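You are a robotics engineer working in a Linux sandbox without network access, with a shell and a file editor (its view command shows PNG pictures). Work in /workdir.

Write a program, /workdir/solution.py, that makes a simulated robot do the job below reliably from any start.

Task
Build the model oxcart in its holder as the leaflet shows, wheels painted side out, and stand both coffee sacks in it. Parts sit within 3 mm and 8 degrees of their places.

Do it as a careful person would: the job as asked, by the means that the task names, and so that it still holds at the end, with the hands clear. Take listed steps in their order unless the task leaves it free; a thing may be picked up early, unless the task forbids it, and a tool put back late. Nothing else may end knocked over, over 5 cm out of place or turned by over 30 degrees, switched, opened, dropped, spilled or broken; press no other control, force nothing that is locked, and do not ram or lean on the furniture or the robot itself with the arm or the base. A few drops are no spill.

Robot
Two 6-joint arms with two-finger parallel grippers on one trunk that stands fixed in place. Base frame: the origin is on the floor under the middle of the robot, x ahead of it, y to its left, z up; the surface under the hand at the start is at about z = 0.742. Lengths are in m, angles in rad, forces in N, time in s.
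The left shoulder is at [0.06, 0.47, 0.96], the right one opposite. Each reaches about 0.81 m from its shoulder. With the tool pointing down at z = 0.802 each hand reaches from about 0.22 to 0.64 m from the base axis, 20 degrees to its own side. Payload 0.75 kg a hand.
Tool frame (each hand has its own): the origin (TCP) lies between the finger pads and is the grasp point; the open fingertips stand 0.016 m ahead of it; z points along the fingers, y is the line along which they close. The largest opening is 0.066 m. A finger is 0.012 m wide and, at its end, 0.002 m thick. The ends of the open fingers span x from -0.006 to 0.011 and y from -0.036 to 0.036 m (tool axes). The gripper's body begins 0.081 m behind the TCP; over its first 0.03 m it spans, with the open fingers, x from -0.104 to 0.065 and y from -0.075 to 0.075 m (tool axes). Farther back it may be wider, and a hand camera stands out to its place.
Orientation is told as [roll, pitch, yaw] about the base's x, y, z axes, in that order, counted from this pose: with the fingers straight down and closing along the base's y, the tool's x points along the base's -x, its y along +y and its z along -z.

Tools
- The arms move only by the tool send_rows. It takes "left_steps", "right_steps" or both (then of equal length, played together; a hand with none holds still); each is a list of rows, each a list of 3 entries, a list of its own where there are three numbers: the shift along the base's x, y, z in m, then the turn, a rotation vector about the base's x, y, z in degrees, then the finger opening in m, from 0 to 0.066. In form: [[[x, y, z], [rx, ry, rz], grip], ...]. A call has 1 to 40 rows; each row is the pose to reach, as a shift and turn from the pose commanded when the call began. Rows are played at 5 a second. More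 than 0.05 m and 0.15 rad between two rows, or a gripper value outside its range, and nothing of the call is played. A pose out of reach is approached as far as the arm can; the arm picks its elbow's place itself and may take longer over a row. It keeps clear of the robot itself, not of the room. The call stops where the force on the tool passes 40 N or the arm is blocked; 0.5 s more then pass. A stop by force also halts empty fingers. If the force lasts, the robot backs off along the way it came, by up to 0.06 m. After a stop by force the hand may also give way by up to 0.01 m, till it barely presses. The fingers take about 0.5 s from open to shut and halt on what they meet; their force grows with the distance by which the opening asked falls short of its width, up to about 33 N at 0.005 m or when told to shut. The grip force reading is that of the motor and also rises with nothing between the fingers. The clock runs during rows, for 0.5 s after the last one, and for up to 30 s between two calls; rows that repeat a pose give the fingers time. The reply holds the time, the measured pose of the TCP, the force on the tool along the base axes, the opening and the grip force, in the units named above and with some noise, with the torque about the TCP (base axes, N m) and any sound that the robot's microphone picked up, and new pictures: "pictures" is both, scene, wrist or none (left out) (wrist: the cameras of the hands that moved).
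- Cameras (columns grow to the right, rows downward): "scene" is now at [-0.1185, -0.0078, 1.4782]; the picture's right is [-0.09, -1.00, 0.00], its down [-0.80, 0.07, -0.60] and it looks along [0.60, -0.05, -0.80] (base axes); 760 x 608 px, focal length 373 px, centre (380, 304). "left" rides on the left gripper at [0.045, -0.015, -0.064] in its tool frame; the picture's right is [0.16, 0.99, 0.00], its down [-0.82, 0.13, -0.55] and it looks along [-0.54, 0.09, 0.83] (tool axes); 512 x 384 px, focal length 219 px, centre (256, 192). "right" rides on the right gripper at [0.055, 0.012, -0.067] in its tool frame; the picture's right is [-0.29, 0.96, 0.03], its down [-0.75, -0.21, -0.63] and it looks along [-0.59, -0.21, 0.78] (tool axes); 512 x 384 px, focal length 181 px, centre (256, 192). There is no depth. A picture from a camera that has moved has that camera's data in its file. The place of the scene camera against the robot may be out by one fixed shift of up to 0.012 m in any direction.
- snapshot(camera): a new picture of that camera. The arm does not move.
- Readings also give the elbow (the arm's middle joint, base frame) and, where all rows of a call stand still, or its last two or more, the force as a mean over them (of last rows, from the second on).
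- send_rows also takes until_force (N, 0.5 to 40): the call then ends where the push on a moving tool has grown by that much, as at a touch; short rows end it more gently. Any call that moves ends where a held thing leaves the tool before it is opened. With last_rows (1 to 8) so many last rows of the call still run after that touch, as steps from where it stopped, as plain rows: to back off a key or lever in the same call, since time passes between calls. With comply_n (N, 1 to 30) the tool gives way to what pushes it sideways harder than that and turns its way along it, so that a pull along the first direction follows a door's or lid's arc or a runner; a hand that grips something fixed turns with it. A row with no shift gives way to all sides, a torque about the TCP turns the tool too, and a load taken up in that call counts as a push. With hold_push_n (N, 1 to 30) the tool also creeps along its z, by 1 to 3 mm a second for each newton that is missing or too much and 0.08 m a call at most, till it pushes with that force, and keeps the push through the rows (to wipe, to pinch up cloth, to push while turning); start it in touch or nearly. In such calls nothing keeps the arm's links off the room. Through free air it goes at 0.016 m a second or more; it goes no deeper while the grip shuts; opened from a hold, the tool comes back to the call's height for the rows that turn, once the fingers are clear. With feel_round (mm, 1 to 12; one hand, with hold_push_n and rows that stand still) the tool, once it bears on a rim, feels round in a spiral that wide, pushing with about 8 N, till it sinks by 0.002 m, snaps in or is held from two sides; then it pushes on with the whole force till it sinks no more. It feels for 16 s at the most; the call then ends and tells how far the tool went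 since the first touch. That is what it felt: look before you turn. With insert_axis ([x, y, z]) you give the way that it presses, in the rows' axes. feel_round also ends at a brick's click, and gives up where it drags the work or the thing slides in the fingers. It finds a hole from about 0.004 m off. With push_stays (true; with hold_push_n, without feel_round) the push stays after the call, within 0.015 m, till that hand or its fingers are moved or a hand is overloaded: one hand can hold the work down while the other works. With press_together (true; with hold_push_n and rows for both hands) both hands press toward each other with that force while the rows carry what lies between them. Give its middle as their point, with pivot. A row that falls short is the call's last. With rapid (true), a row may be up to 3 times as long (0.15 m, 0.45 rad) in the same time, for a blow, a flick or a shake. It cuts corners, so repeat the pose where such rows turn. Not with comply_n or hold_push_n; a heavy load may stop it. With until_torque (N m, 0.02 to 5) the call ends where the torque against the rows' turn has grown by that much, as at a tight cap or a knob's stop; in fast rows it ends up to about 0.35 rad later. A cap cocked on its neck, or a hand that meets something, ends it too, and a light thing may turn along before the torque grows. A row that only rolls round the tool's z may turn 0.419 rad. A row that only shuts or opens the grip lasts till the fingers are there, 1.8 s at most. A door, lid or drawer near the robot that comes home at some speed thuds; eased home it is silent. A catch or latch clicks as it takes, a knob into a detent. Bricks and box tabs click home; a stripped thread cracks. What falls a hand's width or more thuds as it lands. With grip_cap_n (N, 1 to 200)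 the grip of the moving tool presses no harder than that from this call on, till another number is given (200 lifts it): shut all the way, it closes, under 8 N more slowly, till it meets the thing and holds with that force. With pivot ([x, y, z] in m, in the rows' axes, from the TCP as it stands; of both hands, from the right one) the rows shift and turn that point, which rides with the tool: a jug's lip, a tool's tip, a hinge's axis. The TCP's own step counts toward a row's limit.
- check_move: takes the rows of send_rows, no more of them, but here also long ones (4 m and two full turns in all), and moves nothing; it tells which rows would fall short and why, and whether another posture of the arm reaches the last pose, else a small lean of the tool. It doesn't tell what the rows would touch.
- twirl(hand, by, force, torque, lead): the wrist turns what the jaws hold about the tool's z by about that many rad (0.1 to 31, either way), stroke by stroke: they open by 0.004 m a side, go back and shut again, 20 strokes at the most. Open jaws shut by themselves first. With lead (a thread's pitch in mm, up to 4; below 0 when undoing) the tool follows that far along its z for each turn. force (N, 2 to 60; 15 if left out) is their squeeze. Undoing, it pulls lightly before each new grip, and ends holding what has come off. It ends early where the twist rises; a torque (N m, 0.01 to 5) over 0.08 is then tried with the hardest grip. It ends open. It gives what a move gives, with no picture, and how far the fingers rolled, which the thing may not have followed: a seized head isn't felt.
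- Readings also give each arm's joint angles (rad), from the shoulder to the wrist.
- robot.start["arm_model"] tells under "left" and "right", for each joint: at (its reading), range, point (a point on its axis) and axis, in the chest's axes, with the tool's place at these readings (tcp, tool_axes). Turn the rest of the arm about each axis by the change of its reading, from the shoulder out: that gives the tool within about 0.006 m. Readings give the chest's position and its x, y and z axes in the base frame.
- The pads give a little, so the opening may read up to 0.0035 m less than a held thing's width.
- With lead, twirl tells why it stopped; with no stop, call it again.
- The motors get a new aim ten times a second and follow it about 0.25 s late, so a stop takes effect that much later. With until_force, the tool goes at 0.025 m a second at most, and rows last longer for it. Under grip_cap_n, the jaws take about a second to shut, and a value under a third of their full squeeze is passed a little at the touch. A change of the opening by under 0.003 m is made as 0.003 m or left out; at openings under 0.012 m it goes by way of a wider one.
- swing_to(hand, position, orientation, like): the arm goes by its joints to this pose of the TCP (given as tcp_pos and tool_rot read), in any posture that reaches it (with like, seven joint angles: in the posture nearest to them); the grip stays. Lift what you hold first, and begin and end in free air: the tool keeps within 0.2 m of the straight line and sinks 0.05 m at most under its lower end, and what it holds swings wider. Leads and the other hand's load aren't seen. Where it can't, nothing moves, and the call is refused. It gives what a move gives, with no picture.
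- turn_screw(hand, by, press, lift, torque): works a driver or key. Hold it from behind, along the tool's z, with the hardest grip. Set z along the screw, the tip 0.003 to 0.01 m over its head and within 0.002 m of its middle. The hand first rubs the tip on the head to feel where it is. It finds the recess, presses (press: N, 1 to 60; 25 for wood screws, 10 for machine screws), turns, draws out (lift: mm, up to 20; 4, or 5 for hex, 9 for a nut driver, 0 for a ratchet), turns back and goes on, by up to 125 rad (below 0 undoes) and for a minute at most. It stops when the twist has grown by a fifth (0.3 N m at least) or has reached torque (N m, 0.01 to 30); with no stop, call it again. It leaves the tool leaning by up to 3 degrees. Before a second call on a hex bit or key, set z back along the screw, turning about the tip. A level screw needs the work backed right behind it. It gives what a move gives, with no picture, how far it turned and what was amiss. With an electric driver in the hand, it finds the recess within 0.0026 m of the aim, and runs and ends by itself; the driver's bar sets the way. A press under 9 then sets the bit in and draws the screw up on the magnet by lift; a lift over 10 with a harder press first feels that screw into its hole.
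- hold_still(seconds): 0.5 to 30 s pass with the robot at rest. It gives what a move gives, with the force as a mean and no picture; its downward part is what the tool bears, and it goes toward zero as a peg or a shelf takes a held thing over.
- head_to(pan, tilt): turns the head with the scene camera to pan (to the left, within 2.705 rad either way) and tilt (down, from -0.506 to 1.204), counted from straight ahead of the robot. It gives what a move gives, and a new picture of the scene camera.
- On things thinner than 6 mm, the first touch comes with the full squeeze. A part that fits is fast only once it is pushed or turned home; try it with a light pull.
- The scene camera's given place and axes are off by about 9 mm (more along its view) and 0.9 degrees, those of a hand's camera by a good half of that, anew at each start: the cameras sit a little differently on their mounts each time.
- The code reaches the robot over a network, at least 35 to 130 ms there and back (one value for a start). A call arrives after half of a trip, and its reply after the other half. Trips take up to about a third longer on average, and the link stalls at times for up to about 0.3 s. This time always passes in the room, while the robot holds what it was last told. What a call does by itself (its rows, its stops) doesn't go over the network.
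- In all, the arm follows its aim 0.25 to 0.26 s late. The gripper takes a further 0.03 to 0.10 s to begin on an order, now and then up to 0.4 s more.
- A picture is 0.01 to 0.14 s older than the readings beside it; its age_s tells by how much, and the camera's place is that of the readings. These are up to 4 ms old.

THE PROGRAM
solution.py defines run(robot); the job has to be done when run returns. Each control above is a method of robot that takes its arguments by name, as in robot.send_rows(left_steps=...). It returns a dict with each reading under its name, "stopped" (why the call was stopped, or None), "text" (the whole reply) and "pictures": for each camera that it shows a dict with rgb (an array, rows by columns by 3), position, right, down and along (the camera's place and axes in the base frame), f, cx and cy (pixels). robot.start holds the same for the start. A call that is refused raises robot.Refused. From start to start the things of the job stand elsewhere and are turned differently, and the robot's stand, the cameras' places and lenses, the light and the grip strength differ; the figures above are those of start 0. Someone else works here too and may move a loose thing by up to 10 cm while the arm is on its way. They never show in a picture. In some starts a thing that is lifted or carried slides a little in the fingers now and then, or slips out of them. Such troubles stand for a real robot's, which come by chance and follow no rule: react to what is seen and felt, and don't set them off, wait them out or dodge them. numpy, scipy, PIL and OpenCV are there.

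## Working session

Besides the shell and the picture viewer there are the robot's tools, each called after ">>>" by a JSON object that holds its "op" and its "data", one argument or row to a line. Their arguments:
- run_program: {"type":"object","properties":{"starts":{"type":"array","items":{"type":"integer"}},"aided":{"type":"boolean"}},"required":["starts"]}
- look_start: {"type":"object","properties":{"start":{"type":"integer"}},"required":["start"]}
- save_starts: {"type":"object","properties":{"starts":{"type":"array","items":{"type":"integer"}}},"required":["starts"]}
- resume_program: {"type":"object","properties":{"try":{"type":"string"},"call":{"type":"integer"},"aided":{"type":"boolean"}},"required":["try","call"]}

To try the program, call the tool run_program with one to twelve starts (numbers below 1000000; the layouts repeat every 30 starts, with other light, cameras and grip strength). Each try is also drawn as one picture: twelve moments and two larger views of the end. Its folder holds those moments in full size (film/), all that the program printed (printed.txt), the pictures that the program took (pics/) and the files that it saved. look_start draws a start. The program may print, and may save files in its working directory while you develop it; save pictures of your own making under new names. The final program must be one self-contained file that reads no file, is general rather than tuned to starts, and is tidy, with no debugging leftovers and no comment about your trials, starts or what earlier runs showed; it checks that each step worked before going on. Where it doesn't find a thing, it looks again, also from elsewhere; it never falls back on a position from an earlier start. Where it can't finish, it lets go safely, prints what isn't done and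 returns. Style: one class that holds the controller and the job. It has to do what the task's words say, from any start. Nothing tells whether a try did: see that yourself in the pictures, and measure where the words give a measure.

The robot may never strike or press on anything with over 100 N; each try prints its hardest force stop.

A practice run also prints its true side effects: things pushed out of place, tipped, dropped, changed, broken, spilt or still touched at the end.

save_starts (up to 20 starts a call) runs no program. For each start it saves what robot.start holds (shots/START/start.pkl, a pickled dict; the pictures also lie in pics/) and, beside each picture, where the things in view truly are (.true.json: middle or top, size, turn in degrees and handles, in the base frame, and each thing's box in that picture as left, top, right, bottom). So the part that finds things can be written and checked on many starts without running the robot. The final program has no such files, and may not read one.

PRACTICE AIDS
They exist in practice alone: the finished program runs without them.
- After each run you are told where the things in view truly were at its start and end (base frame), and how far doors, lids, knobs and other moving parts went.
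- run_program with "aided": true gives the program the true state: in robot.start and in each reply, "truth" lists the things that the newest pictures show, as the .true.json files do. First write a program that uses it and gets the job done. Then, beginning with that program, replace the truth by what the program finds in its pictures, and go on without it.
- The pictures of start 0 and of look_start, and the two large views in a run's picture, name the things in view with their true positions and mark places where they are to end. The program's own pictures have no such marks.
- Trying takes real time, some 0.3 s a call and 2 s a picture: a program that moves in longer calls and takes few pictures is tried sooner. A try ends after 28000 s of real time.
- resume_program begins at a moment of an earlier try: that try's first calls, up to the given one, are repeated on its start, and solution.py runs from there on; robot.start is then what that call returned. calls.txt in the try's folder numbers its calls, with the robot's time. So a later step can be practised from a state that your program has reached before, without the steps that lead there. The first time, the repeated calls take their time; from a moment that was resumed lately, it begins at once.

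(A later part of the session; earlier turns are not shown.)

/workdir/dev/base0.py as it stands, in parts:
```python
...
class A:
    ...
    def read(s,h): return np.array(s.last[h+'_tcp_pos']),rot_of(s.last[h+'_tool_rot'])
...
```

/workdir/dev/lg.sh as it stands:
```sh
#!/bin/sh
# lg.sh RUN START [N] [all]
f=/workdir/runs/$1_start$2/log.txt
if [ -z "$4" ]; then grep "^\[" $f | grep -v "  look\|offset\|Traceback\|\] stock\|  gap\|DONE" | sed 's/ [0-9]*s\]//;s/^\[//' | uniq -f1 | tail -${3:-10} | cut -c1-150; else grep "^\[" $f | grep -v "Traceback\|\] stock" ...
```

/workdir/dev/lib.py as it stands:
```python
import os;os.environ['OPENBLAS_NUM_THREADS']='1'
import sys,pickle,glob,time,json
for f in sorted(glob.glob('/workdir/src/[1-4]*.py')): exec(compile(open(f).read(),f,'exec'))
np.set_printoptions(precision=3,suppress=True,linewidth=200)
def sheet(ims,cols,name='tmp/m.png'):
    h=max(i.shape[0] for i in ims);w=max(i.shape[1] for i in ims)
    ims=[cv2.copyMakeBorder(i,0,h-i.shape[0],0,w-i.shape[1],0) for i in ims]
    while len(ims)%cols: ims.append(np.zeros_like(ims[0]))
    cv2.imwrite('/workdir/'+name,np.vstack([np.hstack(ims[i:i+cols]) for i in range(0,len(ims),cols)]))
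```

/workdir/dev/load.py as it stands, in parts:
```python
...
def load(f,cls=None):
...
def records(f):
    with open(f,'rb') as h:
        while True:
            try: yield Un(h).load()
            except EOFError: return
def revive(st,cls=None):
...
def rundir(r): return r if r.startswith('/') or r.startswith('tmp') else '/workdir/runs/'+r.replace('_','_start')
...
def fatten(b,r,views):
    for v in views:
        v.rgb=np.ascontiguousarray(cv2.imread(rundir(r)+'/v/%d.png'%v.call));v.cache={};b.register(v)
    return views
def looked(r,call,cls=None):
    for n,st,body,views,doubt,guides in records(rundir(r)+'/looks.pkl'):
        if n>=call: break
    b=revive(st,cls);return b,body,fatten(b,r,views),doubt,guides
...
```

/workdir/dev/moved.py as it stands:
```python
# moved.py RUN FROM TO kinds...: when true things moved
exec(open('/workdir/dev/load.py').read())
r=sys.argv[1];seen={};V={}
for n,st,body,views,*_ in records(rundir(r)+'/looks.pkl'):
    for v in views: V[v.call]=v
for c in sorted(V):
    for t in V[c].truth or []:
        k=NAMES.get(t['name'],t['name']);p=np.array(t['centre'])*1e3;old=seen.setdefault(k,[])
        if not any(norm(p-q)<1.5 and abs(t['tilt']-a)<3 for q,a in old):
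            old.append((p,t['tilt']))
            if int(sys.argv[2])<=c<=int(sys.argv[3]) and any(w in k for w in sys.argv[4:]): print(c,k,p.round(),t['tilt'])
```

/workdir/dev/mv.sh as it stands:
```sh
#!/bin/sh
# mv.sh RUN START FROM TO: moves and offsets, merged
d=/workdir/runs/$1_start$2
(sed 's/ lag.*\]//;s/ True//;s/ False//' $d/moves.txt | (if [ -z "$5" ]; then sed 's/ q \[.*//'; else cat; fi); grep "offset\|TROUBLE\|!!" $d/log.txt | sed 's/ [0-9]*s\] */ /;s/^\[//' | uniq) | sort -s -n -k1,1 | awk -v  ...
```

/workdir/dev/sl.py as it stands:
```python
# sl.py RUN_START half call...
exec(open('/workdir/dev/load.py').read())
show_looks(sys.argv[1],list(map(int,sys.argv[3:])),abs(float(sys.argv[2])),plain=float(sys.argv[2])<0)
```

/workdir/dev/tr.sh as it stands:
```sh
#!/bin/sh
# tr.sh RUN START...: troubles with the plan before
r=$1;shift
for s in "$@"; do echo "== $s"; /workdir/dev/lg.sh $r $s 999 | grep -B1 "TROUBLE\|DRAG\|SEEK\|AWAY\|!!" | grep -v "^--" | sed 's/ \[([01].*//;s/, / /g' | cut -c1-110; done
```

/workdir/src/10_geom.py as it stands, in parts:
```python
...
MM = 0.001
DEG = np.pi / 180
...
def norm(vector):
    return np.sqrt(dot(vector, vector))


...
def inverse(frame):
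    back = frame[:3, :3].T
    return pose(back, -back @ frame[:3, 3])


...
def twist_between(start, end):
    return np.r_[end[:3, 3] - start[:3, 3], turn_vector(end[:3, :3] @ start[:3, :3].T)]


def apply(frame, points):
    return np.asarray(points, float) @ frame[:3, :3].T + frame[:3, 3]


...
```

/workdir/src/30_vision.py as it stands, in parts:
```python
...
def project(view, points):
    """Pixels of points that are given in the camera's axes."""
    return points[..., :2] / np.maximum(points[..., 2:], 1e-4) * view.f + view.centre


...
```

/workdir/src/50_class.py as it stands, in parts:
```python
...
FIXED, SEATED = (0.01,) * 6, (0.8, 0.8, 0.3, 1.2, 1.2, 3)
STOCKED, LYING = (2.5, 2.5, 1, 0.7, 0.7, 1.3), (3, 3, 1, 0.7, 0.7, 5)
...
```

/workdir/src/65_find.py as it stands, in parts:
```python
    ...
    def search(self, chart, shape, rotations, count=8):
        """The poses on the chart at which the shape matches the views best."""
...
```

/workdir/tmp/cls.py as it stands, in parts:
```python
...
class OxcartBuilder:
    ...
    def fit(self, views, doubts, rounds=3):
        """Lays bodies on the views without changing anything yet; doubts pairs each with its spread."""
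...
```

>>> {"op": "run_program", "data": {
  "starts": [148,115,116,117,119,150,121,123],
  "aided": true
}}

```text
start 148: the program ran to its end; ended at 3298 s after 1286 calls; force stops 0; side effects: cart post is still touched; picture: runs/028_start148/film.png
truly, at the start (base frame, m): painted wheel middle [0.395, 0.136, 0.761], turned -6.0 degrees; axle collar middle [0.318, -0.086, 0.753], turned -84.0 degrees; painted wheel middle [0.311, -0.303, 0.761], turned 10.0 degrees; axle collar middle [0.615, -0.145, 0.753], turned -13.0 degrees; grooved post middle [0.626, 0.179, 0.801], turned 107.0 degrees; grooved post middle [0.641, 0.132, 0.801], turned 107.0 degrees; grooved post middle [0.656, 0.084, 0.801], turned 107.0 degrees; grooved post middle [0.671, 0.037, 0.801], turned -157.0 degrees; linchpin middle [0.588, 0.377, 0.755], turned 175.0 degrees; linchpin middle [0.458, 0.244, 0.755], turned -100.0 degrees; side board middle [0.468, -0.192, 0.785], turned 26.0 degrees; side board middle [0.503, -0.263, 0.785], turned 26.0 degrees; end board middle [0.486, -0.228, 0.785], turned -154.0 degrees; end board middle [0.521, -0.299, 0.785], turned -154.0 degrees; ox yoke middle [0.316, 0.317, 0.76], turned 89.0 degrees; little coffee sack middle [0.419, -0.551, 0.784], turned 7.0 degrees
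truly, at the end (base frame, m): painted wheel middle [0.515, 0.024, 0.807], turned 179.0 degrees; painted wheel middle [0.513, -0.108, 0.807], turned -1.0 degrees; axle collar middle [0.513, -0.124, 0.807], turned -178.0 degrees; grooved post middle [0.574, -0.081, 0.86], turned 89.0 degrees; grooved post middle [0.574, -0.005, 0.86], turned 179.0 degrees; grooved post middle [0.672, 0.034, 0.801], turned -163.0 degrees; linchpin middle [0.588, 0.377, 0.755], turned 175.0 degrees; linchpin middle [0.512, -0.136, 0.811], turned 88.0 degrees; side board middle [0.475, -0.216, 0.785], turned 26.0 degrees; side board middle [0.509, -0.285, 0.785], turned 26.0 degrees; end board middle [0.491, -0.249, 0.785], turned -154.0 degrees; end board middle [0.526, -0.321, 0.785], turned -154.0 degrees; ox yoke middle [0.316, 0.317, 0.76], turned 89.0 degrees; little coffee sack middle [0.419, -0.551, 0.784], turned 7.0 degrees; little coffee sack middle [0.606, -0.46, 0.784], turned 114.0 degrees; slotted block middle [0.5, -0.267, 0.759], turned -64.0 degrees
co~ co~ wh (drag)wh co co pi pi po po*** FAILED po*** FAILED po po*** FAILED po*** FAILED Not done: post, post, side board, side board, end board, end board, yoke, pin, sack, sack
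too many troubles
calls 1286 clock 3298 real 4230 wait 2763 cpu 947

start 115: the program ran to its end; ended at 2476 s after 1222 calls; force stops 0; side effects: none; picture: runs/028_start115/film.png
truly, at the start (base frame, m): painted wheel middle [0.29, 0.301, 0.746], turned -96.0 degrees; axle collar middle [0.491, 0.039, 0.738], turned 69.0 degrees; painted wheel middle [0.271, -0.069, 0.746], turned -99.0 degrees; axle collar middle [0.218, -0.176, 0.738], turned 117.0 degrees; grooved post middle [0.461, 0.485, 0.784], turned 115.0 degrees; grooved post middle [0.482, 0.441, 0.784], turned 115.0 degrees; grooved post middle [0.502, 0.398, 0.784], turned 115.0 degrees; grooved post middle [0.522, 0.354, 0.784], turned 115.0 degrees; linchpin middle [0.649, 0.253, 0.74], turned 164.0 degrees; side board middle [0.417, -0.111, 0.769], turned 1.0 degrees; side board middle [0.419, -0.188, 0.769], turned 1.0 degrees; end board middle [0.418, -0.15, 0.769], turned -179.0 degrees; end board middle [0.42, -0.226, 0.769], turned -179.0 degrees; ox yoke middle [0.308, 0.54, 0.745], turned 37.0 degrees; little coffee sack middle [0.305, -0.181, 0.768], turned 128.0 degrees; little coffee sack middle [0.342, -0.305, 0.768], turned -163.0 degrees
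truly, at the end (base frame, m): painted wheel middle [0.465, 0.165, 0.79], turned 175.0 degrees; axle collar middle [0.466, 0.182, 0.79], turned -5.0 degrees; painted wheel middle [0.453, 0.039, 0.79], turned -6.0 degrees; grooved post middle [0.52, 0.133, 0.841], turned 175.0 degrees; grooved post middle [0.513, 0.06, 0.841], turned 85.0 degrees; grooved post middle [0.405, 0.144, 0.841], turned -94.0 degrees; grooved post middle [0.398, 0.071, 0.841], turned -9.0 degrees; linchpin middle [0.467, 0.193, 0.793], turned 8.0 degrees; side board middle [0.455, 0.066, 0.843], turned -5.0 degrees; side board middle [0.463, 0.138, 0.843], turned 174.0 degrees; end board middle [0.516, 0.096, 0.843], turned -95.0 degrees; end board middle [0.401, 0.108, 0.843], turned -95.0 degrees; ox yoke middle [0.285, 0.118, 0.806], turned 86.0 degrees; little coffee sack middle [0.485, 0.101, 0.85], turned -12.0 degrees; little coffee sack middle [0.433, 0.104, 0.85], turned 92.0 degrees; post block middle [0.468, 0.406, 0.746], turned -65.0 degrees
(drag)co~ pi~ pi~ wh wh co co pi pi po* po* po po si si* en en yo pi sa sa sa The oxcart is built.
calls 1222 clock 2476 real 2925 wait 2071 cpu 408

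start 116: the program ran to its end; ended at 1953 s after 1014 calls; force stops 0; side effects: none; picture: runs/028_start116/film.png
truly, at the start (base frame, m): painted wheel middle [0.406, 0.109, 0.761], turned -88.0 degrees; axle collar middle [0.39, 0.208, 0.754], turned 48.0 degrees; painted wheel middle [0.397, -0.117, 0.761], turned -86.0 degrees; axle collar middle [0.337, -0.378, 0.754], turned -37.0 degrees; grooved post middle [0.624, 0.33, 0.799], turned 66.0 degrees; grooved post middle [0.605, 0.287, 0.799], turned 153.0 degrees; grooved post middle [0.586, 0.244, 0.799], turned 66.0 degrees; grooved post middle [0.567, 0.201, 0.799], turned 66.0 degrees; linchpin middle [0.356, 0.237, 0.755], turned 15.0 degrees; linchpin middle [0.678, 0.154, 0.755], turned -179.0 degrees; side board middle [0.611, -0.151, 0.784], turned -3.0 degrees; side board middle [0.619, -0.227, 0.784], turned -3.0 degrees; end board middle [0.621, -0.19, 0.784], turned 177.0 degrees; end board middle [0.617, -0.265, 0.784], turned 177.0 degrees; ox yoke middle [0.348, 0.341, 0.76], turned -97.0 degrees; little coffee sack middle [0.375, -0.443, 0.783], turned -143.0 degrees
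truly, at the end (base frame, m): painted wheel middle [0.561, 0.06, 0.805], turned -3.0 degrees; painted wheel middle [0.553, -0.065, 0.805], turned 177.0 degrees; axle collar middle [0.552, -0.08, 0.805], turned -3.0 degrees; grooved post middle [0.615, 0.03, 0.854], turned 178.0 degrees; grooved post middle [0.503, 0.036, 0.854], turned -91.0 degrees; grooved post middle [0.499, -0.035, 0.854], turned -7.0 degrees; grooved post middle [0.611, -0.042, 0.854], turned 87.0 degrees; linchpin middle [0.387, 0.007, 0.822], turned -1.0 degrees; linchpin middle [0.552, -0.091, 0.808], turned 175.0 degrees; side board middle [0.556, -0.038, 0.856], turned -3.0 degrees; side board middle [0.56, 0.033, 0.856], turned 177.0 degrees; end board middle [0.501, 0.0, 0.856], turned -93.0 degrees; end board middle [0.613, -0.006, 0.856], turned 87.0 degrees; ox yoke middle [0.387, 0.007, 0.82], turned 87.0 degrees; little coffee sack middle [0.582, -0.004, 0.863], turned 155.0 degrees; little coffee sack middle [0.533, -0.001, 0.863], turned 108.0 degrees
wh wh co co pi pi* po** po* po po si si en en yo pi sa sa The oxcart is built.
calls 1014 clock 1952 real 2500 wait 1776 cpu 315

start 117: the program ran to its end; ended at 1878 s after 974 calls; force stops 0; side effects: none; picture: runs/028_start117/film.png
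truly, at the start (base frame, m): painted wheel middle [0.433, 0.118, 0.754], turned 76.0 degrees; axle collar middle [0.322, 0.087, 0.746], turned 79.0 degrees; painted wheel middle [0.367, -0.149, 0.754], turned 151.0 degrees; axle collar middle [0.259, -0.32, 0.746], turned 162.0 degrees; grooved post middle [0.698, 0.213, 0.794], turned 71.0 degrees; grooved post middle [0.682, 0.166, 0.794], turned 71.0 degrees; grooved post middle [0.666, 0.119, 0.794], turned 71.0 degrees; grooved post middle [0.649, 0.072, 0.794], turned -107.0 degrees; linchpin middle [0.578, 0.342, 0.748], turned -41.0 degrees; linchpin middle [0.358, 0.047, 0.748], turned 39.0 degrees; linchpin middle [0.516, 0.222, 0.748], turned -78.0 degrees; side board middle [0.496, -0.251, 0.778], turned 15.0 degrees; side board middle [0.516, -0.328, 0.778], turned 15.0 degrees; end board middle [0.506, -0.29, 0.778], turned -165.0 degrees; end board middle [0.526, -0.367, 0.778], turned -165.0 degrees; ox yoke middle [0.377, 0.303, 0.753], turned -160.0 degrees
truly, at the end (base frame, m): painted wheel middle [0.526, 0.018, 0.8], turned 176.0 degrees; axle collar middle [0.527, 0.035, 0.8], turned -4.0 degrees; painted wheel middle [0.517, -0.113, 0.8], turned -4.0 degrees; axle collar middle [0.515, -0.13, 0.8], turned 176.0 degrees; grooved post middle [0.584, -0.014, 0.853], turned 178.0 degrees; grooved post middle [0.578, -0.09, 0.853], turned 84.0 degrees; grooved post middle [0.459, -0.08, 0.853], turned -4.0 degrees; grooved post middle [0.465, -0.005, 0.853], turned -94.0 degrees; linchpin middle [0.341, -0.034, 0.818], turned -4.0 degrees; linchpin middle [0.529, 0.046, 0.803], turned 35.0 degrees; linchpin middle [0.515, -0.141, 0.803], turned -167.0 degrees; side board middle [0.525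, -0.009, 0.855], turned -4.0 degrees; side board middle [0.519, -0.084, 0.855], turned 176.0 degrees; end board middle [0.582, -0.052, 0.855], turned 86.0 degrees; end board middle [0.463, -0.042, 0.855], turned 86.0 degrees; ox yoke middle [0.341, -0.034, 0.816], turned -94.0 degrees
pi~ wh wh* co co pi pi po po po po si si en en yo* pi sa sa The oxcart is built.
calls 974 clock 1878 real 2405 wait 1646 cpu 321

start 119: the program ran to its end; ended at 2874 s after 1326 calls; force stops 0; side effects: none; picture: runs/028_start119/film.png
truly, at the start (base frame, m): painted wheel middle [0.399, 0.199, 0.759], turned -84.0 degrees; axle collar middle [0.436, 0.014, 0.759], turned -94.0 degrees; painted wheel middle [0.365, -0.116, 0.759], turned 49.0 degrees; axle collar middle [0.304, 0.014, 0.751], turned -175.0 degrees; grooved post middle [0.626, 0.327, 0.801], turned 93.0 degrees; grooved post middle [0.63, 0.274, 0.801], turned 93.0 degrees; grooved post middle [0.633, 0.222, 0.801], turned 97.0 degrees; grooved post middle [0.636, 0.17, 0.801], turned 93.0 degrees; linchpin middle [0.505, 0.116, 0.752], turned 140.0 degrees; linchpin middle [0.504, 0.327, 0.752], turned 8.0 degrees; linchpin middle [0.372, 0.112, 0.752], turned -53.0 degrees; side board middle [0.55, -0.144, 0.784], turned 157.0 degrees; side board middle [0.517, -0.221, 0.784], turned 157.0 degrees; end board middle [0.533, -0.182, 0.784], turned 157.0 degrees; end board middle [0.5, -0.259, 0.784], turned 157.0 degrees; ox yoke middle [0.325, 0.379, 0.758], turned -105.0 degrees
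truly, at the end (base frame, m): painted wheel middle [0.523, 0.093, 0.807], turned 179.0 degrees; axle collar middle [0.52, -0.063, 0.807], turned -1.0 degrees; painted wheel middle [0.52, -0.045, 0.808], turned -1.0 degrees; axle collar middle [0.523, 0.111, 0.807], turned -180.0 degrees; grooved post middle [0.459, 0.065, 0.863], turned -89.0 degrees; grooved post middle [0.585, 0.063, 0.863], turned 179.0 degrees; grooved post middle [0.584, -0.017, 0.863], turned 89.0 degrees; grooved post middle [0.458, -0.015, 0.863], turned -1.0 degrees; linchpin middle [0.52, -0.075, 0.811], turned 77.0 degrees; linchpin middle [0.331, 0.027, 0.827], turned 0.0 degrees; linchpin middle [0.523, 0.123, 0.811], turned 17.0 degrees; side board middle [0.521, -0.016, 0.865], turned -1.0 degrees; side board middle [0.523, 0.064, 0.865], turned 179.0 degrees; end board middle [0.459, 0.025, 0.865], turned -91.0 degrees; end board middle [0.584, 0.024, 0.865], turned -91.0 degrees; ox yoke middle [0.331, 0.027, 0.825], turned 89.0 degrees
(drag)co~ co~* pi~ (drag)(press)wh* wh* co co pi pi po po po po si* FAILED (press)si si* FAILED (press)si en en yo pi sa* sa The oxcart is built.
calls 1326 clock 2874 real 3346 wait 2372 cpu 489

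start 150: the program ran to its end; ended at 1880 s after 955 calls; force stops 0; side effects: none; picture: runs/028_start150/film.png
truly, at the start (base frame, m): painted wheel middle [0.421, 0.246, 0.755], turned -83.0 degrees; axle collar middle [0.341, -0.005, 0.747], turned 93.0 degrees; painted wheel middle [0.375, -0.153, 0.755], turned 58.0 degrees; axle collar middle [0.516, -0.429, 0.747], turned -105.0 degrees; grooved post middle [0.61, 0.361, 0.797], turned 108.0 degrees; grooved post middle [0.626, 0.312, 0.797], turned 110.0 degrees; grooved post middle [0.642, 0.263, 0.797], turned -164.0 degrees; grooved post middle [0.658, 0.214, 0.797], turned 14.0 degrees; linchpin middle [0.37, 0.351, 0.749], turned -84.0 degrees; linchpin middle [0.31, 0.362, 0.749], turned 145.0 degrees; linchpin middle [0.37, 0.029, 0.748], turned -76.0 degrees; side board middle [0.538, -0.175, 0.78], turned 175.0 degrees; side board middle [0.531, -0.258, 0.78], turned 175.0 degrees; end board middle [0.534, -0.216, 0.78], turned 175.0 degrees; end board middle [0.528, -0.299, 0.78], turned 175.0 degrees; ox yoke middle [0.366, 0.09, 0.754], turned -174.0 degrees
truly, at the end (base frame, m): painted wheel middle [0.541, 0.048, 0.803], turned -180.0 degrees; painted wheel middle [0.542, -0.089, 0.803], turned 0.0 degrees; axle collar middle [0.542, -0.107, 0.803], turned 0.0 degrees; grooved post middle [0.603, 0.019, 0.858], turned -180.0 degrees; grooved post middle [0.479, -0.061, 0.858], turned -2.0 degrees; grooved post middle [0.603, -0.06, 0.858], turned 90.0 degrees; grooved post middle [0.479, 0.018, 0.858], turned -85.0 degrees; linchpin middle [0.54, 0.077, 0.807], turned 2.0 degrees; linchpin middle [0.542, -0.119, 0.807], turned -90.0 degrees; side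 board middle [0.542, -0.06, 0.86], turned -179.0 degrees; side board middle [0.541, 0.019, 0.86], turned -179.0 degrees; end board middle [0.604, -0.019, 0.86], turned -89.0 degrees; end board middle [0.48, -0.021, 0.86], turned -89.0 degrees; ox yoke middle [0.352, -0.023, 0.82], turned -90.0 degrees; little coffee sack middle [0.514, -0.021, 0.867], turned -67.0 degrees; little coffee sack middle [0.568, -0.019, 0.867], turned -65.0 degrees
co~ pi~ wh wh co co pi pi* po po po po si si en en yo pi sa sa The oxcart is built.
calls 955 clock 1880 real 2480 wait 1688 cpu 332

start 121: the program ran to its end; ended at 3047 s after 1395 calls; force stops 0; side effects: none; picture: runs/028_start121/film.png
truly, at the start (base frame, m): painted wheel middle [0.323, 0.119, 0.744], turned -103.0 degrees; axle collar middle [0.478, 0.205, 0.737], turned -127.0 degrees; painted wheel middle [0.364, -0.226, 0.744], turned -99.0 degrees; axle collar middle [0.575, -0.009, 0.737], turned -146.0 degrees; grooved post middle [0.458, 0.396, 0.782], turned 101.0 degrees; grooved post middle [0.467, 0.351, 0.782], turned 101.0 degrees; grooved post middle [0.476, 0.305, 0.782], turned 5.0 degrees; grooved post middle [0.484, 0.259, 0.782], turned 101.0 degrees; linchpin middle [0.265, 0.431, 0.738], turned 158.0 degrees; linchpin middle [0.322, 0.285, 0.738], turned 135.0 degrees; side board middle [0.488, -0.09, 0.767], turned 8.0 degrees; side board middle [0.498, -0.164, 0.767], turned 8.0 degrees; end board middle [0.493, -0.127, 0.767], turned -172.0 degrees; end board middle [0.503, -0.2, 0.767], turned -172.0 degrees; ox yoke middle [0.583, 0.276, 0.743], turned -104.0 degrees; little coffee sack middle [0.322, -0.338, 0.766], turned 97.0 degrees
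truly, at the end (base frame, m): painted wheel middle [0.456, 0.096, 0.787], turned -175.0 degrees; painted wheel middle [0.467, -0.027, 0.787], turned -174.0 degrees; axle collar middle [0.469, -0.043, 0.787], turned -175.0 degrees; grooved post middle [0.514, 0.074, 0.837], turned -175.0 degrees; grooved post middle [0.521, 0.004, 0.837], turned 95.0 degrees; grooved post middle [0.403, 0.065, 0.837], turned -81.0 degrees; grooved post middle [0.409, -0.006, 0.837], turned 2.0 degrees; linchpin middle [0.47, -0.054, 0.791], turned 91.0 degrees; side board middle [0.459, 0.07, 0.838], turned 5.0 degrees; side board middle [0.465, -0.001, 0.838], turned 5.0 degrees; end board middle [0.517, 0.038, 0.838], turned -85.0 degrees; end board middle [0.407, 0.03, 0.838], turned -85.0 degrees; ox yoke middle [0.294, 0.019, 0.803], turned -81.0 degrees; little coffee sack middle [0.438, 0.033, 0.845], turned -49.0 degrees; little coffee sack middle [0.486, 0.038, 0.845], turned 160.0 degrees; post block middle [0.442, 0.323, 0.745], turned -79.0 degrees
co~ (sweep)yo*** FAILED co~****** FAILED (drag)co~ (press)wh* (drag)wh co co pi pi po po po po si si en en yo pi sa sa* pi The oxcart is built.
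calls 1395 clock 3047 real 3458 wait 2424 cpu 573

start 123: the program ran to its end; ended at 1879 s after 962 calls; force stops 0; side effects: none; picture: runs/028_start123/film.png
truly, at the start (base frame, m): painted wheel middle [0.334, 0.049, 0.754], turned 8.0 degrees; axle collar middle [0.497, 0.118, 0.746], turned 115.0 degrees; painted wheel middle [0.433, -0.301, 0.754], turned -174.0 degrees; axle collar middle [0.412, -0.492, 0.746], turned -44.0 degrees; grooved post middle [0.605, 0.317, 0.796], turned 98.0 degrees; grooved post middle [0.612, 0.265, 0.796], turned 98.0 degrees; grooved post middle [0.62, 0.213, 0.796], turned -83.0 degrees; grooved post middle [0.628, 0.161, 0.796], turned 94.0 degrees; linchpin middle [0.463, 0.199, 0.747], turned -23.0 degrees; linchpin middle [0.481, 0.044, 0.747], turned -67.0 degrees; linchpin middle [0.395, -0.163, 0.747], turned -34.0 degrees; side board middle [0.553, -0.211, 0.779], turned -163.0 degrees; side board middle [0.577, -0.291, 0.779], turned -163.0 degrees; end board middle [0.565, -0.251, 0.779], turned -163.0 degrees; end board middle [0.589, -0.332, 0.779], turned -163.0 degrees; ox yoke middle [0.324, 0.228, 0.752], turned -102.0 degrees
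truly, at the end (base frame, m): painted wheel middle [0.493, 0.014, 0.802], turned 6.0 degrees; axle collar middle [0.491, 0.032, 0.802], turned -173.0 degrees; painted wheel middle [0.509, -0.124, 0.802], turned -173.0 degrees; grooved post middle [0.434, -0.023, 0.858], turned -82.0 degrees; grooved post middle [0.569, -0.087, 0.858], turned 96.0 degrees; grooved post middle [0.559, -0.007, 0.858], turned -173.0 degrees; grooved post middle [0.443, -0.102, 0.858], turned 5.0 degrees; linchpin middle [0.311, -0.078, 0.822], turned 97.0 degrees; linchpin middle [0.513, -0.154, 0.806], turned 170.0 degrees; side board middle [0.496, -0.015, 0.86], turned -173.0 degrees; side board middle [0.506, -0.094, 0.86], turned -173.0 degrees; end board middle [0.563, -0.047, 0.86], turned -83.0 degrees; end board middle [0.439, -0.062, 0.86], turned -83.0 degrees; ox yoke middle [0.311, -0.078, 0.82], turned 97.0 degrees; little coffee sack middle [0.527, -0.051, 0.868], turned 150.0 degrees; little coffee sack middle [0.473, -0.058, 0.868], turned 103.0 degrees
co~ pi~ pi~ wh wh co co pi pi po po po po si si en en yo pi sa sa The oxcart is built.
calls 962 clock 1879 real 2483 wait 1659 cpu 356
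```

```bash
cd /workdir && dev/tr.sh 028 148 | cut -c1-150 | head -50; python dev/moved.py 028_148 400 1300 post
```

```text
== 148
145 PLAN 1 wheel  pR11>fR-79 [311.3 -308.6 747.6]
145 DRAG rack dR19 [495.2 -254.5 749.3] [3.4 -36.8 0.0]
164 SEEK rack True ([499.8 -275.3 748.8] [-0.0 0.0 1.0])
434 PLAN 7 post  hR-26>hL67>hR37>fR55 [659.4 73.6 804.7]
435 !! send_rows stopped in row 30 (left hand): the held thing left the tool; the commanded pose is now the me
437 TROUBLE stopped in row 30 (left hand): the held thing left the tool; the commanded pose is now the measure
520 SEEK post False ([243.6 64.2 843.2] [0.9 0.4 0.3])
520 TROUBLE the post is lost
534 SEEK post False ([662.3 53.1 775.8] [-0.0 0.0 1.0])
534 TROUBLE the post is lost
534 FAILED post
618 SEEK post False ([662.3 53.1 775.8] [-0.0 0.0 1.0])
618 PLAN 7 post  pL-66!11>hR-83>hL85>hR75>fR55 [676.9 26.1 775.3]
628 TROUBLE out of reach
629 PLAN 7 post  pL-66!4>hR-76>hL-69>hR66>fR55 [673.6 26.7 775.8]
643 TROUBLE the fingers missed the post
643 PLAN 7 post  pL55>hR-77>hL-37>hR40>fR55 [667.5 32.7 774.1]
648 TROUBLE out of reach
649 FAILED post
663 SEEK post True ([678.4 22.9 775.8] [-0.0 -0.0 1.0])
697 PLAN 7 post  fR-55 [226.3 24.3 846.6]
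802 SEEK post False ([665.7 61.3 775.8] [0.0 -0.0 1.0])
802 TROUBLE the post is lost
816 SEEK post False ([663.3 72.8 775.2] [-0.0 0.0 1.0])
816 TROUBLE the post is lost
898 SEEK post False ([663.3 72.8 775.2] [-0.0 0.0 1.0])
898 TROUBLE the post is lost
898 FAILED post
912 SEEK post False ([665.1 70.4 775.3] [-0.0 0.0 1.0])
995 SEEK post False ([665.1 70.4 775.3] [-0.0 0.0 1.0])
995 TROUBLE the post is lost
1009 SEEK post False ([663.6 70.1 775.1] [-0.0 -0.0 1.0])
1009 TROUBLE the post is lost
1091 SEEK post False ([663.6 70.1 775.1] [-0.0 -0.0 1.0])
1091 TROUBLE the post is lost
1091 FAILED post
1105 SEEK post False ([661.9 67.4 774.9] [0.0 -0.0 1.0])
1188 SEEK post False ([661.9 67.4 774.9] [0.0 -0.0 1.0])
1188 TROUBLE the post is lost
1202 SEEK post False ([666.0 69.5 775.7] [-0.0 0.0 1.0])
1202 TROUBLE the post is lost
1285 SEEK post False ([666.0 69.5 775.7] [-0.0 0.0 1.0])
1285 TROUBLE the post is lost
404 post [575.  -5. 878.] 0
409 post [575.  -5. 876.] 0
412 post [574.  -5. 865.] 1
415 post [574.  -5. 860.] 0
434 post [655.  85. 830.] 1
623 post [ 42. 101. 148.] 90
646 post [627. 177. 801.] 0
646 post [672.  34. 801.] 0
676 post [627. 177. 831.] 0
679 post [221.  23. 874.] 9
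696 post [222.  24. 873.] 9
702 post [573. -83. 886.] 0
707 post [574. -79. 877.] 0
710 post [573. -80. 866.] 1
713 post [574. -80. 860.] 1
```

```bash
cd /workdir && grep -c "TROUBLE.*left the tool" runs/02[3-8]_*/log.txt | grep -v ":0"; ls -d runs/02[3-8]_* | wc -l; dev/mv.sh 028 148 434 440 | cut -c1-150; cat > tmp/a.py <<'E'
exec(open('/workdir/dev/load.py').read())
ims=[]
for r in ('028_148','028_115','028_116','028_121','027_125','027_120'):
    st,views=next(records(rundir(r)+'/stock.pkl'));b=revive(st);v=fatten(b,r,views[:1])[0]
    k=330;g=np.mgrid[:int(1.1*k),:int(1.6*k)].transpose(1,2,0)/k;P=np.dstack([1.05-g[...,0],0.8-g[...,1],0*g[...,0]+b.table])
    p=np.float32(project(v,apply(inverse(v.eye),P.reshape(-1,3)))).reshape(*g.shape)
    im=cv2.remap(v.rgb[...,::-1],p[...,0],p[...,1],1)
    e=(P[...,:2]@b.tabletop[:,:2].T+b.tabletop[:,2]).max(-1);im[np.abs(e)<.002]=0,255,0
    for x in (.1,.2,.3): im[int((1.05-x)*k),::6]=255
    ims.append(im)
cv2.imwrite('tmp/m.png',np.vstack([np.hstack(ims[:3]),np.hstack(ims[3:])]))
E
python tmp/a.py
```

```text
runs/024_start69/log.txt:1
runs/024_start77/log.txt:1
runs/026_start50/log.txt:1
runs/028_start117/log.txt:1
runs/028_start148/log.txt:1
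41
435 !! send_rows stopped in row 30 (left hand): the held thing left the tool; the commanded pose is now the measured one ['heard: thud' 'stopped in ro
437 TROUBLE stopped in row 30 (left hand): the held thing left the tool; the commanded pose is now the measured one
439 l - go [-8.8 45.3 106.6] err [0.5 -0.2 0.4]
```

View /workdir/tmp/m.png

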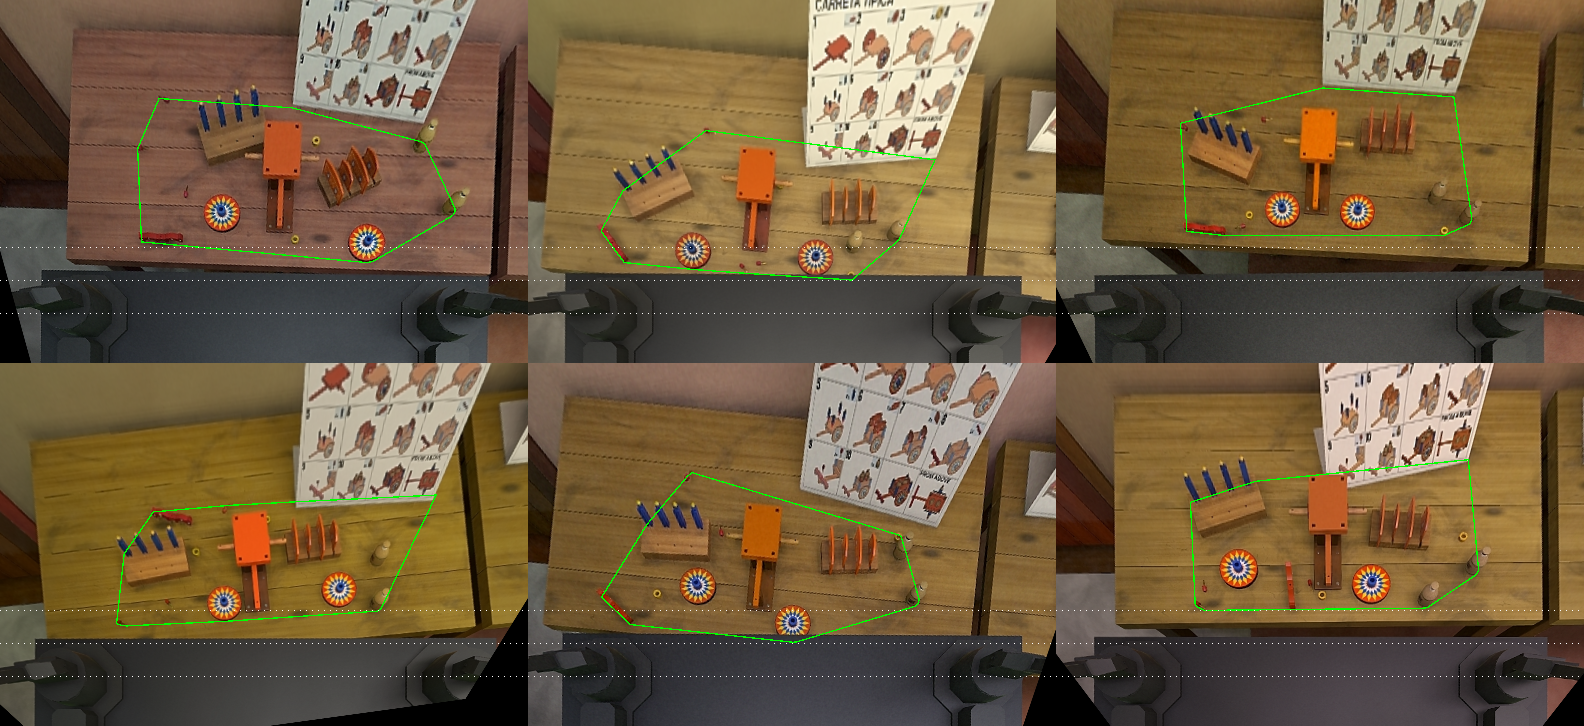

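```bash
cd /workdir && dev/lg.sh 028 148 618 650 | cut -c1-170; dev/mv.sh 028 148 618 650 q | grep -v "TROUBLE\|PLAN" | cut -c1-200; python - <<'E'
import pickle,glob
s=pickle.load(open(sorted(glob.glob('/workdir/shots/*/start.pkl'))[0],'rb'))
print([j['range'] for j in s['arm_model']['left']['joints']] if 'joints' in s['arm_model']['left'] else s['arm_model']['left'].keys())
E
cat dev/fake.py
```

```text
618 SEEK post False ([662.3 53.1 775.8] [-0.0 0.0 1.0]) [(0.15 181) (0.17 188) (0.13 550) (0.18 547) (0.15 220) (0.27 831) (0.14 472) (0.15 194) (0.07 414) (0.14 701)]
618 PLAN 7 post  pL-66!11>hR-83>hL85>hR75>fR55 [676.9 26.1 775.3]
623 look post 1.09/0.36 lP303:0.8 lC69:0.8 d [-2.3 -0.1 0.2 -0.0 0.1 -0.4] w [-2.3 -0.1 0.2]
625 look post 0.82/0.29 lP284:0.7 lC53:0.9 lP316:0.5 lC58:0.7 d [5.6 -4.6 0.4 0.4 -0.0 5.4] w [5.6 -4.6 0.4]
628 look post 0.80/0.34 lP193:0.6 lC53:0.9 lP212:0.6 lC56:0.7 lP309:0.6 lC0:0.0 d [-6.8 5.6 -0.0 1.0 0.7 13.3] w [-6.8 5.6 -0.0]
628 TROUBLE out of reach
629 PLAN 7 post  pL-66!4>hR-76>hL-69>hR66>fR55 [673.6 26.7 775.8]
632 look post 1.07/0.41 lP276:0.8 lC51:1.0 d [-1.0 2.2 -0.7 0.4 -0.2 -1.3] w [-1.0 2.2 -0.7]
634 look post 1.12/0.48 lP180:0.9 lC54:0.9 lP196:0.8 lC53:0.8 d [-6.0 4.5 -0.7 0.5 0.2 5.8] w [-6.0 4.5 -0.7]
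636 look post 0.91/0.37 lP175:0.8 lC53:0.9 lP192:0.8 lC53:0.8 lP285:0.4 lC37:0.8 d [0.7 -0.2 -0.3 1.1 1.1 0.4] w [0.7 -0.2 -0.3]
641 gap 0.0 of 15.64
643 TROUBLE the fingers missed the post
643 PLAN 7 post  pL55>hR-77>hL-37>hR40>fR55 [667.5 32.7 774.1]
646 look post 0.99/0.35 lP99:0.7 lC74:0.8 d [16.0 -14.2 -4.7 1.3 -2.5 -7.0] w [16.0 -14.2 -4.7]
648 look post 0.93/0.38 lP137:0.8 lC74:0.8 lP158:0.6 lC70:0.7 d [-4.7 2.9 7.1 0.2 -1.2 -20.4] w [-4.7 2.9 7.1]
648 TROUBLE out of reach
649 FAILED post
620 r - go [-127.2 -549.3 169.9] err [0.8 -0.2 1.8] q [-1.6 -0.9 -4.1 1.7 -1.7 -7.2] 001111
622 l - go [314.5 -448.7 -261.9] err [0.2 0.1 1.5] q [-0.6 -3.7 1.0 6.1 -4.1 -7.9] 010001
624 l - 0.008 go [11.3 -15.6 -8.3] err [-0.1 -0.3 0.9] q [-0.3 -1.5 -0.2 4.3 0.2 -1.5] 010100
626 l - 0.008 go [14.9 -18.0 -7.6] err [-1.0 -0.3 -0.7] q [-0.9 -1.5 5.0 -8.4 0.2 14.9] 010100
627 l - 0.008 go [1.0 0.3 0.7] err [0.5 0.0 0.1] q [0.9 3.0 -8.5 31.7 4.1 -30.7] 110100
629 l - 0.008 go [-25.2 33.0 18.3] err [-0.1 0.8 -5.3] q [-1.2 7.1 -1.5 4.0 -8.5 -7.3] 101011
631 l - go [-5.2 -0.7 2.8] err [-0.5 0.9 -0.2] q [-1.5 -4.4 8.9 -21.0 -6.6 23.2] 111011
633 l - 0.008 go [12.3 -14.3 -10.0] err [0.4 0.9 0.1] q [0.4 -1.8 2.8 -3.3 -3.5 -0.8] 010110
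635 l - 0.008 go [3.8 -9.5 -7.6] err [0.4 0.4 0.8] q [2.2 -1.0 -2.5 35.3 3.6 -27.4] 010001
637 l - 0.008 go [0.0 -1.7 -0.7] err [0.9 0.8 -1.7] q [1.3 4.8 -2.3 -24.0 0.7 18.8] 010001
638 l - 0.008 go [-0.9 -0.8 1.7] err [-0.3 0.8 -3.6] q [-0.9 3.6 1.1 0.1 -6.5 -3.3] 001100
639 l - 0.008 go [0.3 -0.8 3.6] err [-0.4 0.1 -3.4] q [-0.9 5.3 -1.2 -4.7 -2.5 0.4] 100111
640 l - 0.008 go [0.4 -0.1 3.4] err [0.5 0.9 -1.8] q [1.1 3.3 -1.2 -6.7 -0.5 -1.6] 101111
643 l - 0.008 go [-23.7 27.8 16.3] err [1.0 0.0 -1.1] q [2.1 5.6 -7.1 15.0 2.8 -10.7] 101011
645 l - go [-3.5 -4.7 2.6] err [0.0 -0.5 2.8] q [-0.4 -4.6 1.3 -4.2 -0.0 3.9] 011001
647 l - 0.008 go [29.5 -25.7 -19.0] err [-0.6 1.2 0.0] q [0.2 -9.7 20.8 -12.9 -12.4 16.9] 110110
649 l - 0.008 go [-23.9 23.6 23.5] err [0.1 0.6 -3.7] q [-0.2 5.6 -0.8 5.7 -3.3 -0.8] 101001
650 l - go [-81.6 160.1 14.4] err [2.1 1.5 -0.8] q [1.8 1.3 -5.6 7.1 -9.0 -4.1] 111011
dict_keys(['at', 'range', 'point', 'axis', 'slides', 'tcp', 'tool_axes'])
# offline dry run of the job with a kinematic robot and blind looks
exec(open('/workdir/dev/load.py').read())
exec(compile(open('/workdir/dev/debug.py').read(),'/workdir/dev/debug.py','exec'))
class R:
    class Refused(Exception): pass
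    def __init__(s,start): s.start=start;s.r=dict(start)
    def send_rows(s,**k):
        for h in SIDES:
            if h+'_steps' in k:
                a,b_,g=k[h+'_steps'][-1];arm=B.arms[h];q=joints_for(h,nudged(links(h,arm.aim)[2],np.r_[a,np.radians(b_)]),False)
                assert np.isfinite(q).all(),'aim out of range'
                q=q-np.choose(arm.way,lead(q))
                s.r[h+'_joint angles']=np.insert(q*READING_SIGNS[h],2,0);s.r[h+'_finger_gap']=g or max(arm.width-.001,0);s.r[h+'_tcp_pos']=links(h,q)[2][:3,3];s.r['clock']+=.5+.2*len(k[h+'_steps'])
        return dict(s.r,stopped=None)
    snapshot=swing_to=hold_still=send_rows
class F(Dev):
    def look(s,*a,**k): return True
    def find_in_hand(s,*a): return True
    def has_risen(s,*a): return False
    def examine(s,b,*a): return Record(frame=b.pose)
    def fit(s,v,d,*a): return [Record(frame=d[0][0].pose,backing=1)]
    def seek(s,x):
        x.known=x.pose is not None
        if not x.known: raise Trouble('lost')
    def snap(s,c): return s.latest.get(c)
    def best_views(s,v,b): return v
    def showing(s,v,b): return 1
os.makedirs('/workdir/tmp/fake',exist_ok=True);os.chdir('/workdir/tmp/fake')
for n in map(int,sys.argv[1:]):
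    B=layout(n,F);st={'clock':0}
    for h,a in B.arms.items(): st.update({h+'_joint angles':np.insert(a.read*READING_SIGNS[h],2,0),h+'_finger_gap':WIDE,h+'_tcp_pos':links(h,a.read)[2][:3,3]})
    ROBOT=B.robot=Counted(R(st));t=time.time();print(n,[x.kind for x in B.bodies if not x.known],end=': ');LIMIT=6
    os.system(f'rm -rf /workdir/tmp/fake/{n}');os.makedirs(f'/workdir/tmp/fake/{n}');os.chdir(f'/workdir/tmp/fake/{n}')
    for a in B.arms.values(): B.park(a)
    try: B.clear_the_site();B.build()
    except SystemError as e: print(e,end='')
    print(ROBOT.n,round(ROBOT.clock),round(time.time()-t),flush=True)
```

```bash
cd /workdir && cat > tmp/a.py <<'E'
exec(open('/workdir/dev/load.py').read())
import re,collections
D=collections.defaultdict(list)
for f in sorted(glob.glob('runs/02[5-8]_*/log.txt')):
    cur=None
    for l in open(f):
        m=re.search(r'PLAN \d+ (post|side|end).* p[LR]',l)
        if m and '  p' in l: cur=[m.group(1),np.zeros(6),0]
        m=re.search(r' d \[(.*?)\]',l)
        if m and cur:
            cur[1]+=np.array(m.group(1).split(','),float);cur[2]+=1
            if cur[2]==3: D[cur[0]].append([norm(cur[1][:2]),abs(cur[1][2]),abs(cur[1][5])]);cur=None
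for k,v in D.items(): print(k,len(v));print(np.percentile(v,[50,80,90,97,100],axis=0).T)
first=looked('028_148',623)[1].pose
for c in (623,625,628,632,634,636,646,648):
    b,body,views,doubt,guides=looked('028_148',c);body.pose=first
    for d in (STOCKED,(1.5,1.5,1,.7,.7,1)):
        R=b.fit(views,[(body,d),(b.cart,FIXED)])[0]
        print(c,round(R.score,2),round(R.backing,2),R.count,twist_between(body.pose,R.frame)/([MM]*3+[DEG]*3),end=' | ')
    print()
E
OPENBLAS_NUM_THREADS=1 python tmp/a.py; python - <<'E'
import pickle,glob
s=pickle.load(open(sorted(glob.glob('/workdir/shots/*/start.pkl'))[0],'rb'))
print(s['arm_model']['left']['range'])
E
python dev/sl.py 028_148 60 625 628 636 648
```

```text
post 126
[[ 1.88  3.3   3.97  5.85  9.05]
 [ 1.3   1.8   2.2   2.52  2.8 ]
 [ 1.1   2.6   4.65 14.07 88.6 ]]
side 57
[[1.42 2.33 3.35 6.03 9.12]
 [0.6  1.1  1.54 2.35 4.  ]
 [0.2  0.4  0.5  0.73 1.7 ]]
end 55
[[ 1.63  2.78  3.31  5.78 10.07]
 [ 0.7   1.6   1.96  2.44  3.  ]
 [ 0.2   0.62  0.76  2.92  6.6 ]]
623 1.09 0.36 303 [-2.31 -0.06  0.18 -0.02  0.05 -0.44] | 623 1.08 0.36 303 [-2.21 -0.14  0.16 -0.03  0.04 -0.43] | 
625 0.81 0.29 574 [ 6.83 -7.4   0.79 -0.   -0.24  2.59] | 625 0.86 0.27 620 [-1.34 -0.93  0.81  0.16  0.23 -0.67] | 
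628 0.86 0.28 944 [-2.15 -0.27  1.25  0.07 -0.   -0.85] | 628 0.86 0.28 945 [-2.13 -0.25  1.23  0.09  0.   -0.82] | 
632 1.23 0.45 279 [-1.8  -0.45  0.14 -0.01  0.03 -0.27] | 632 1.24 0.45 279 [-1.66 -0.55  0.17 -0.01  0.04 -0.26] | 
634 1.13 0.4 624 [-2.22 -0.28  0.17  0.07  0.15 -0.72] | 634 1.13 0.4 623 [-2.18 -0.31  0.2   0.08  0.15 -0.67] | 
636 1.03 0.35 952 [-2.83  0.4   0.87  0.04 -0.08 -0.58] | 636 1.03 0.35 952 [-2.77  0.35  0.9   0.06 -0.1  -0.55] | 
646 1.12 0.44 133 [ 1.59 -3.96  0.76  0.37 -1.28  0.11] | 646 1.12 0.44 134 [ 1.31 -3.49  1.18  0.29 -1.3   0.3 ] | 
648 0.93 0.38 293 [ 1.29 -4.66  1.08  0.23 -0.78 -2.65] | 648 0.93 0.38 295 [ 1.23 -4.5   1.03  0.27 -0.71 -2.28] | 
[[-3.05433, 3.05433], [-1.81514, 1.22173], [0.0, 0.0], [0.03491, 3.10669], [-3.05433, 3.05433], [-1.8326, 2.19911], [-3.05433, 3.05433]]
```

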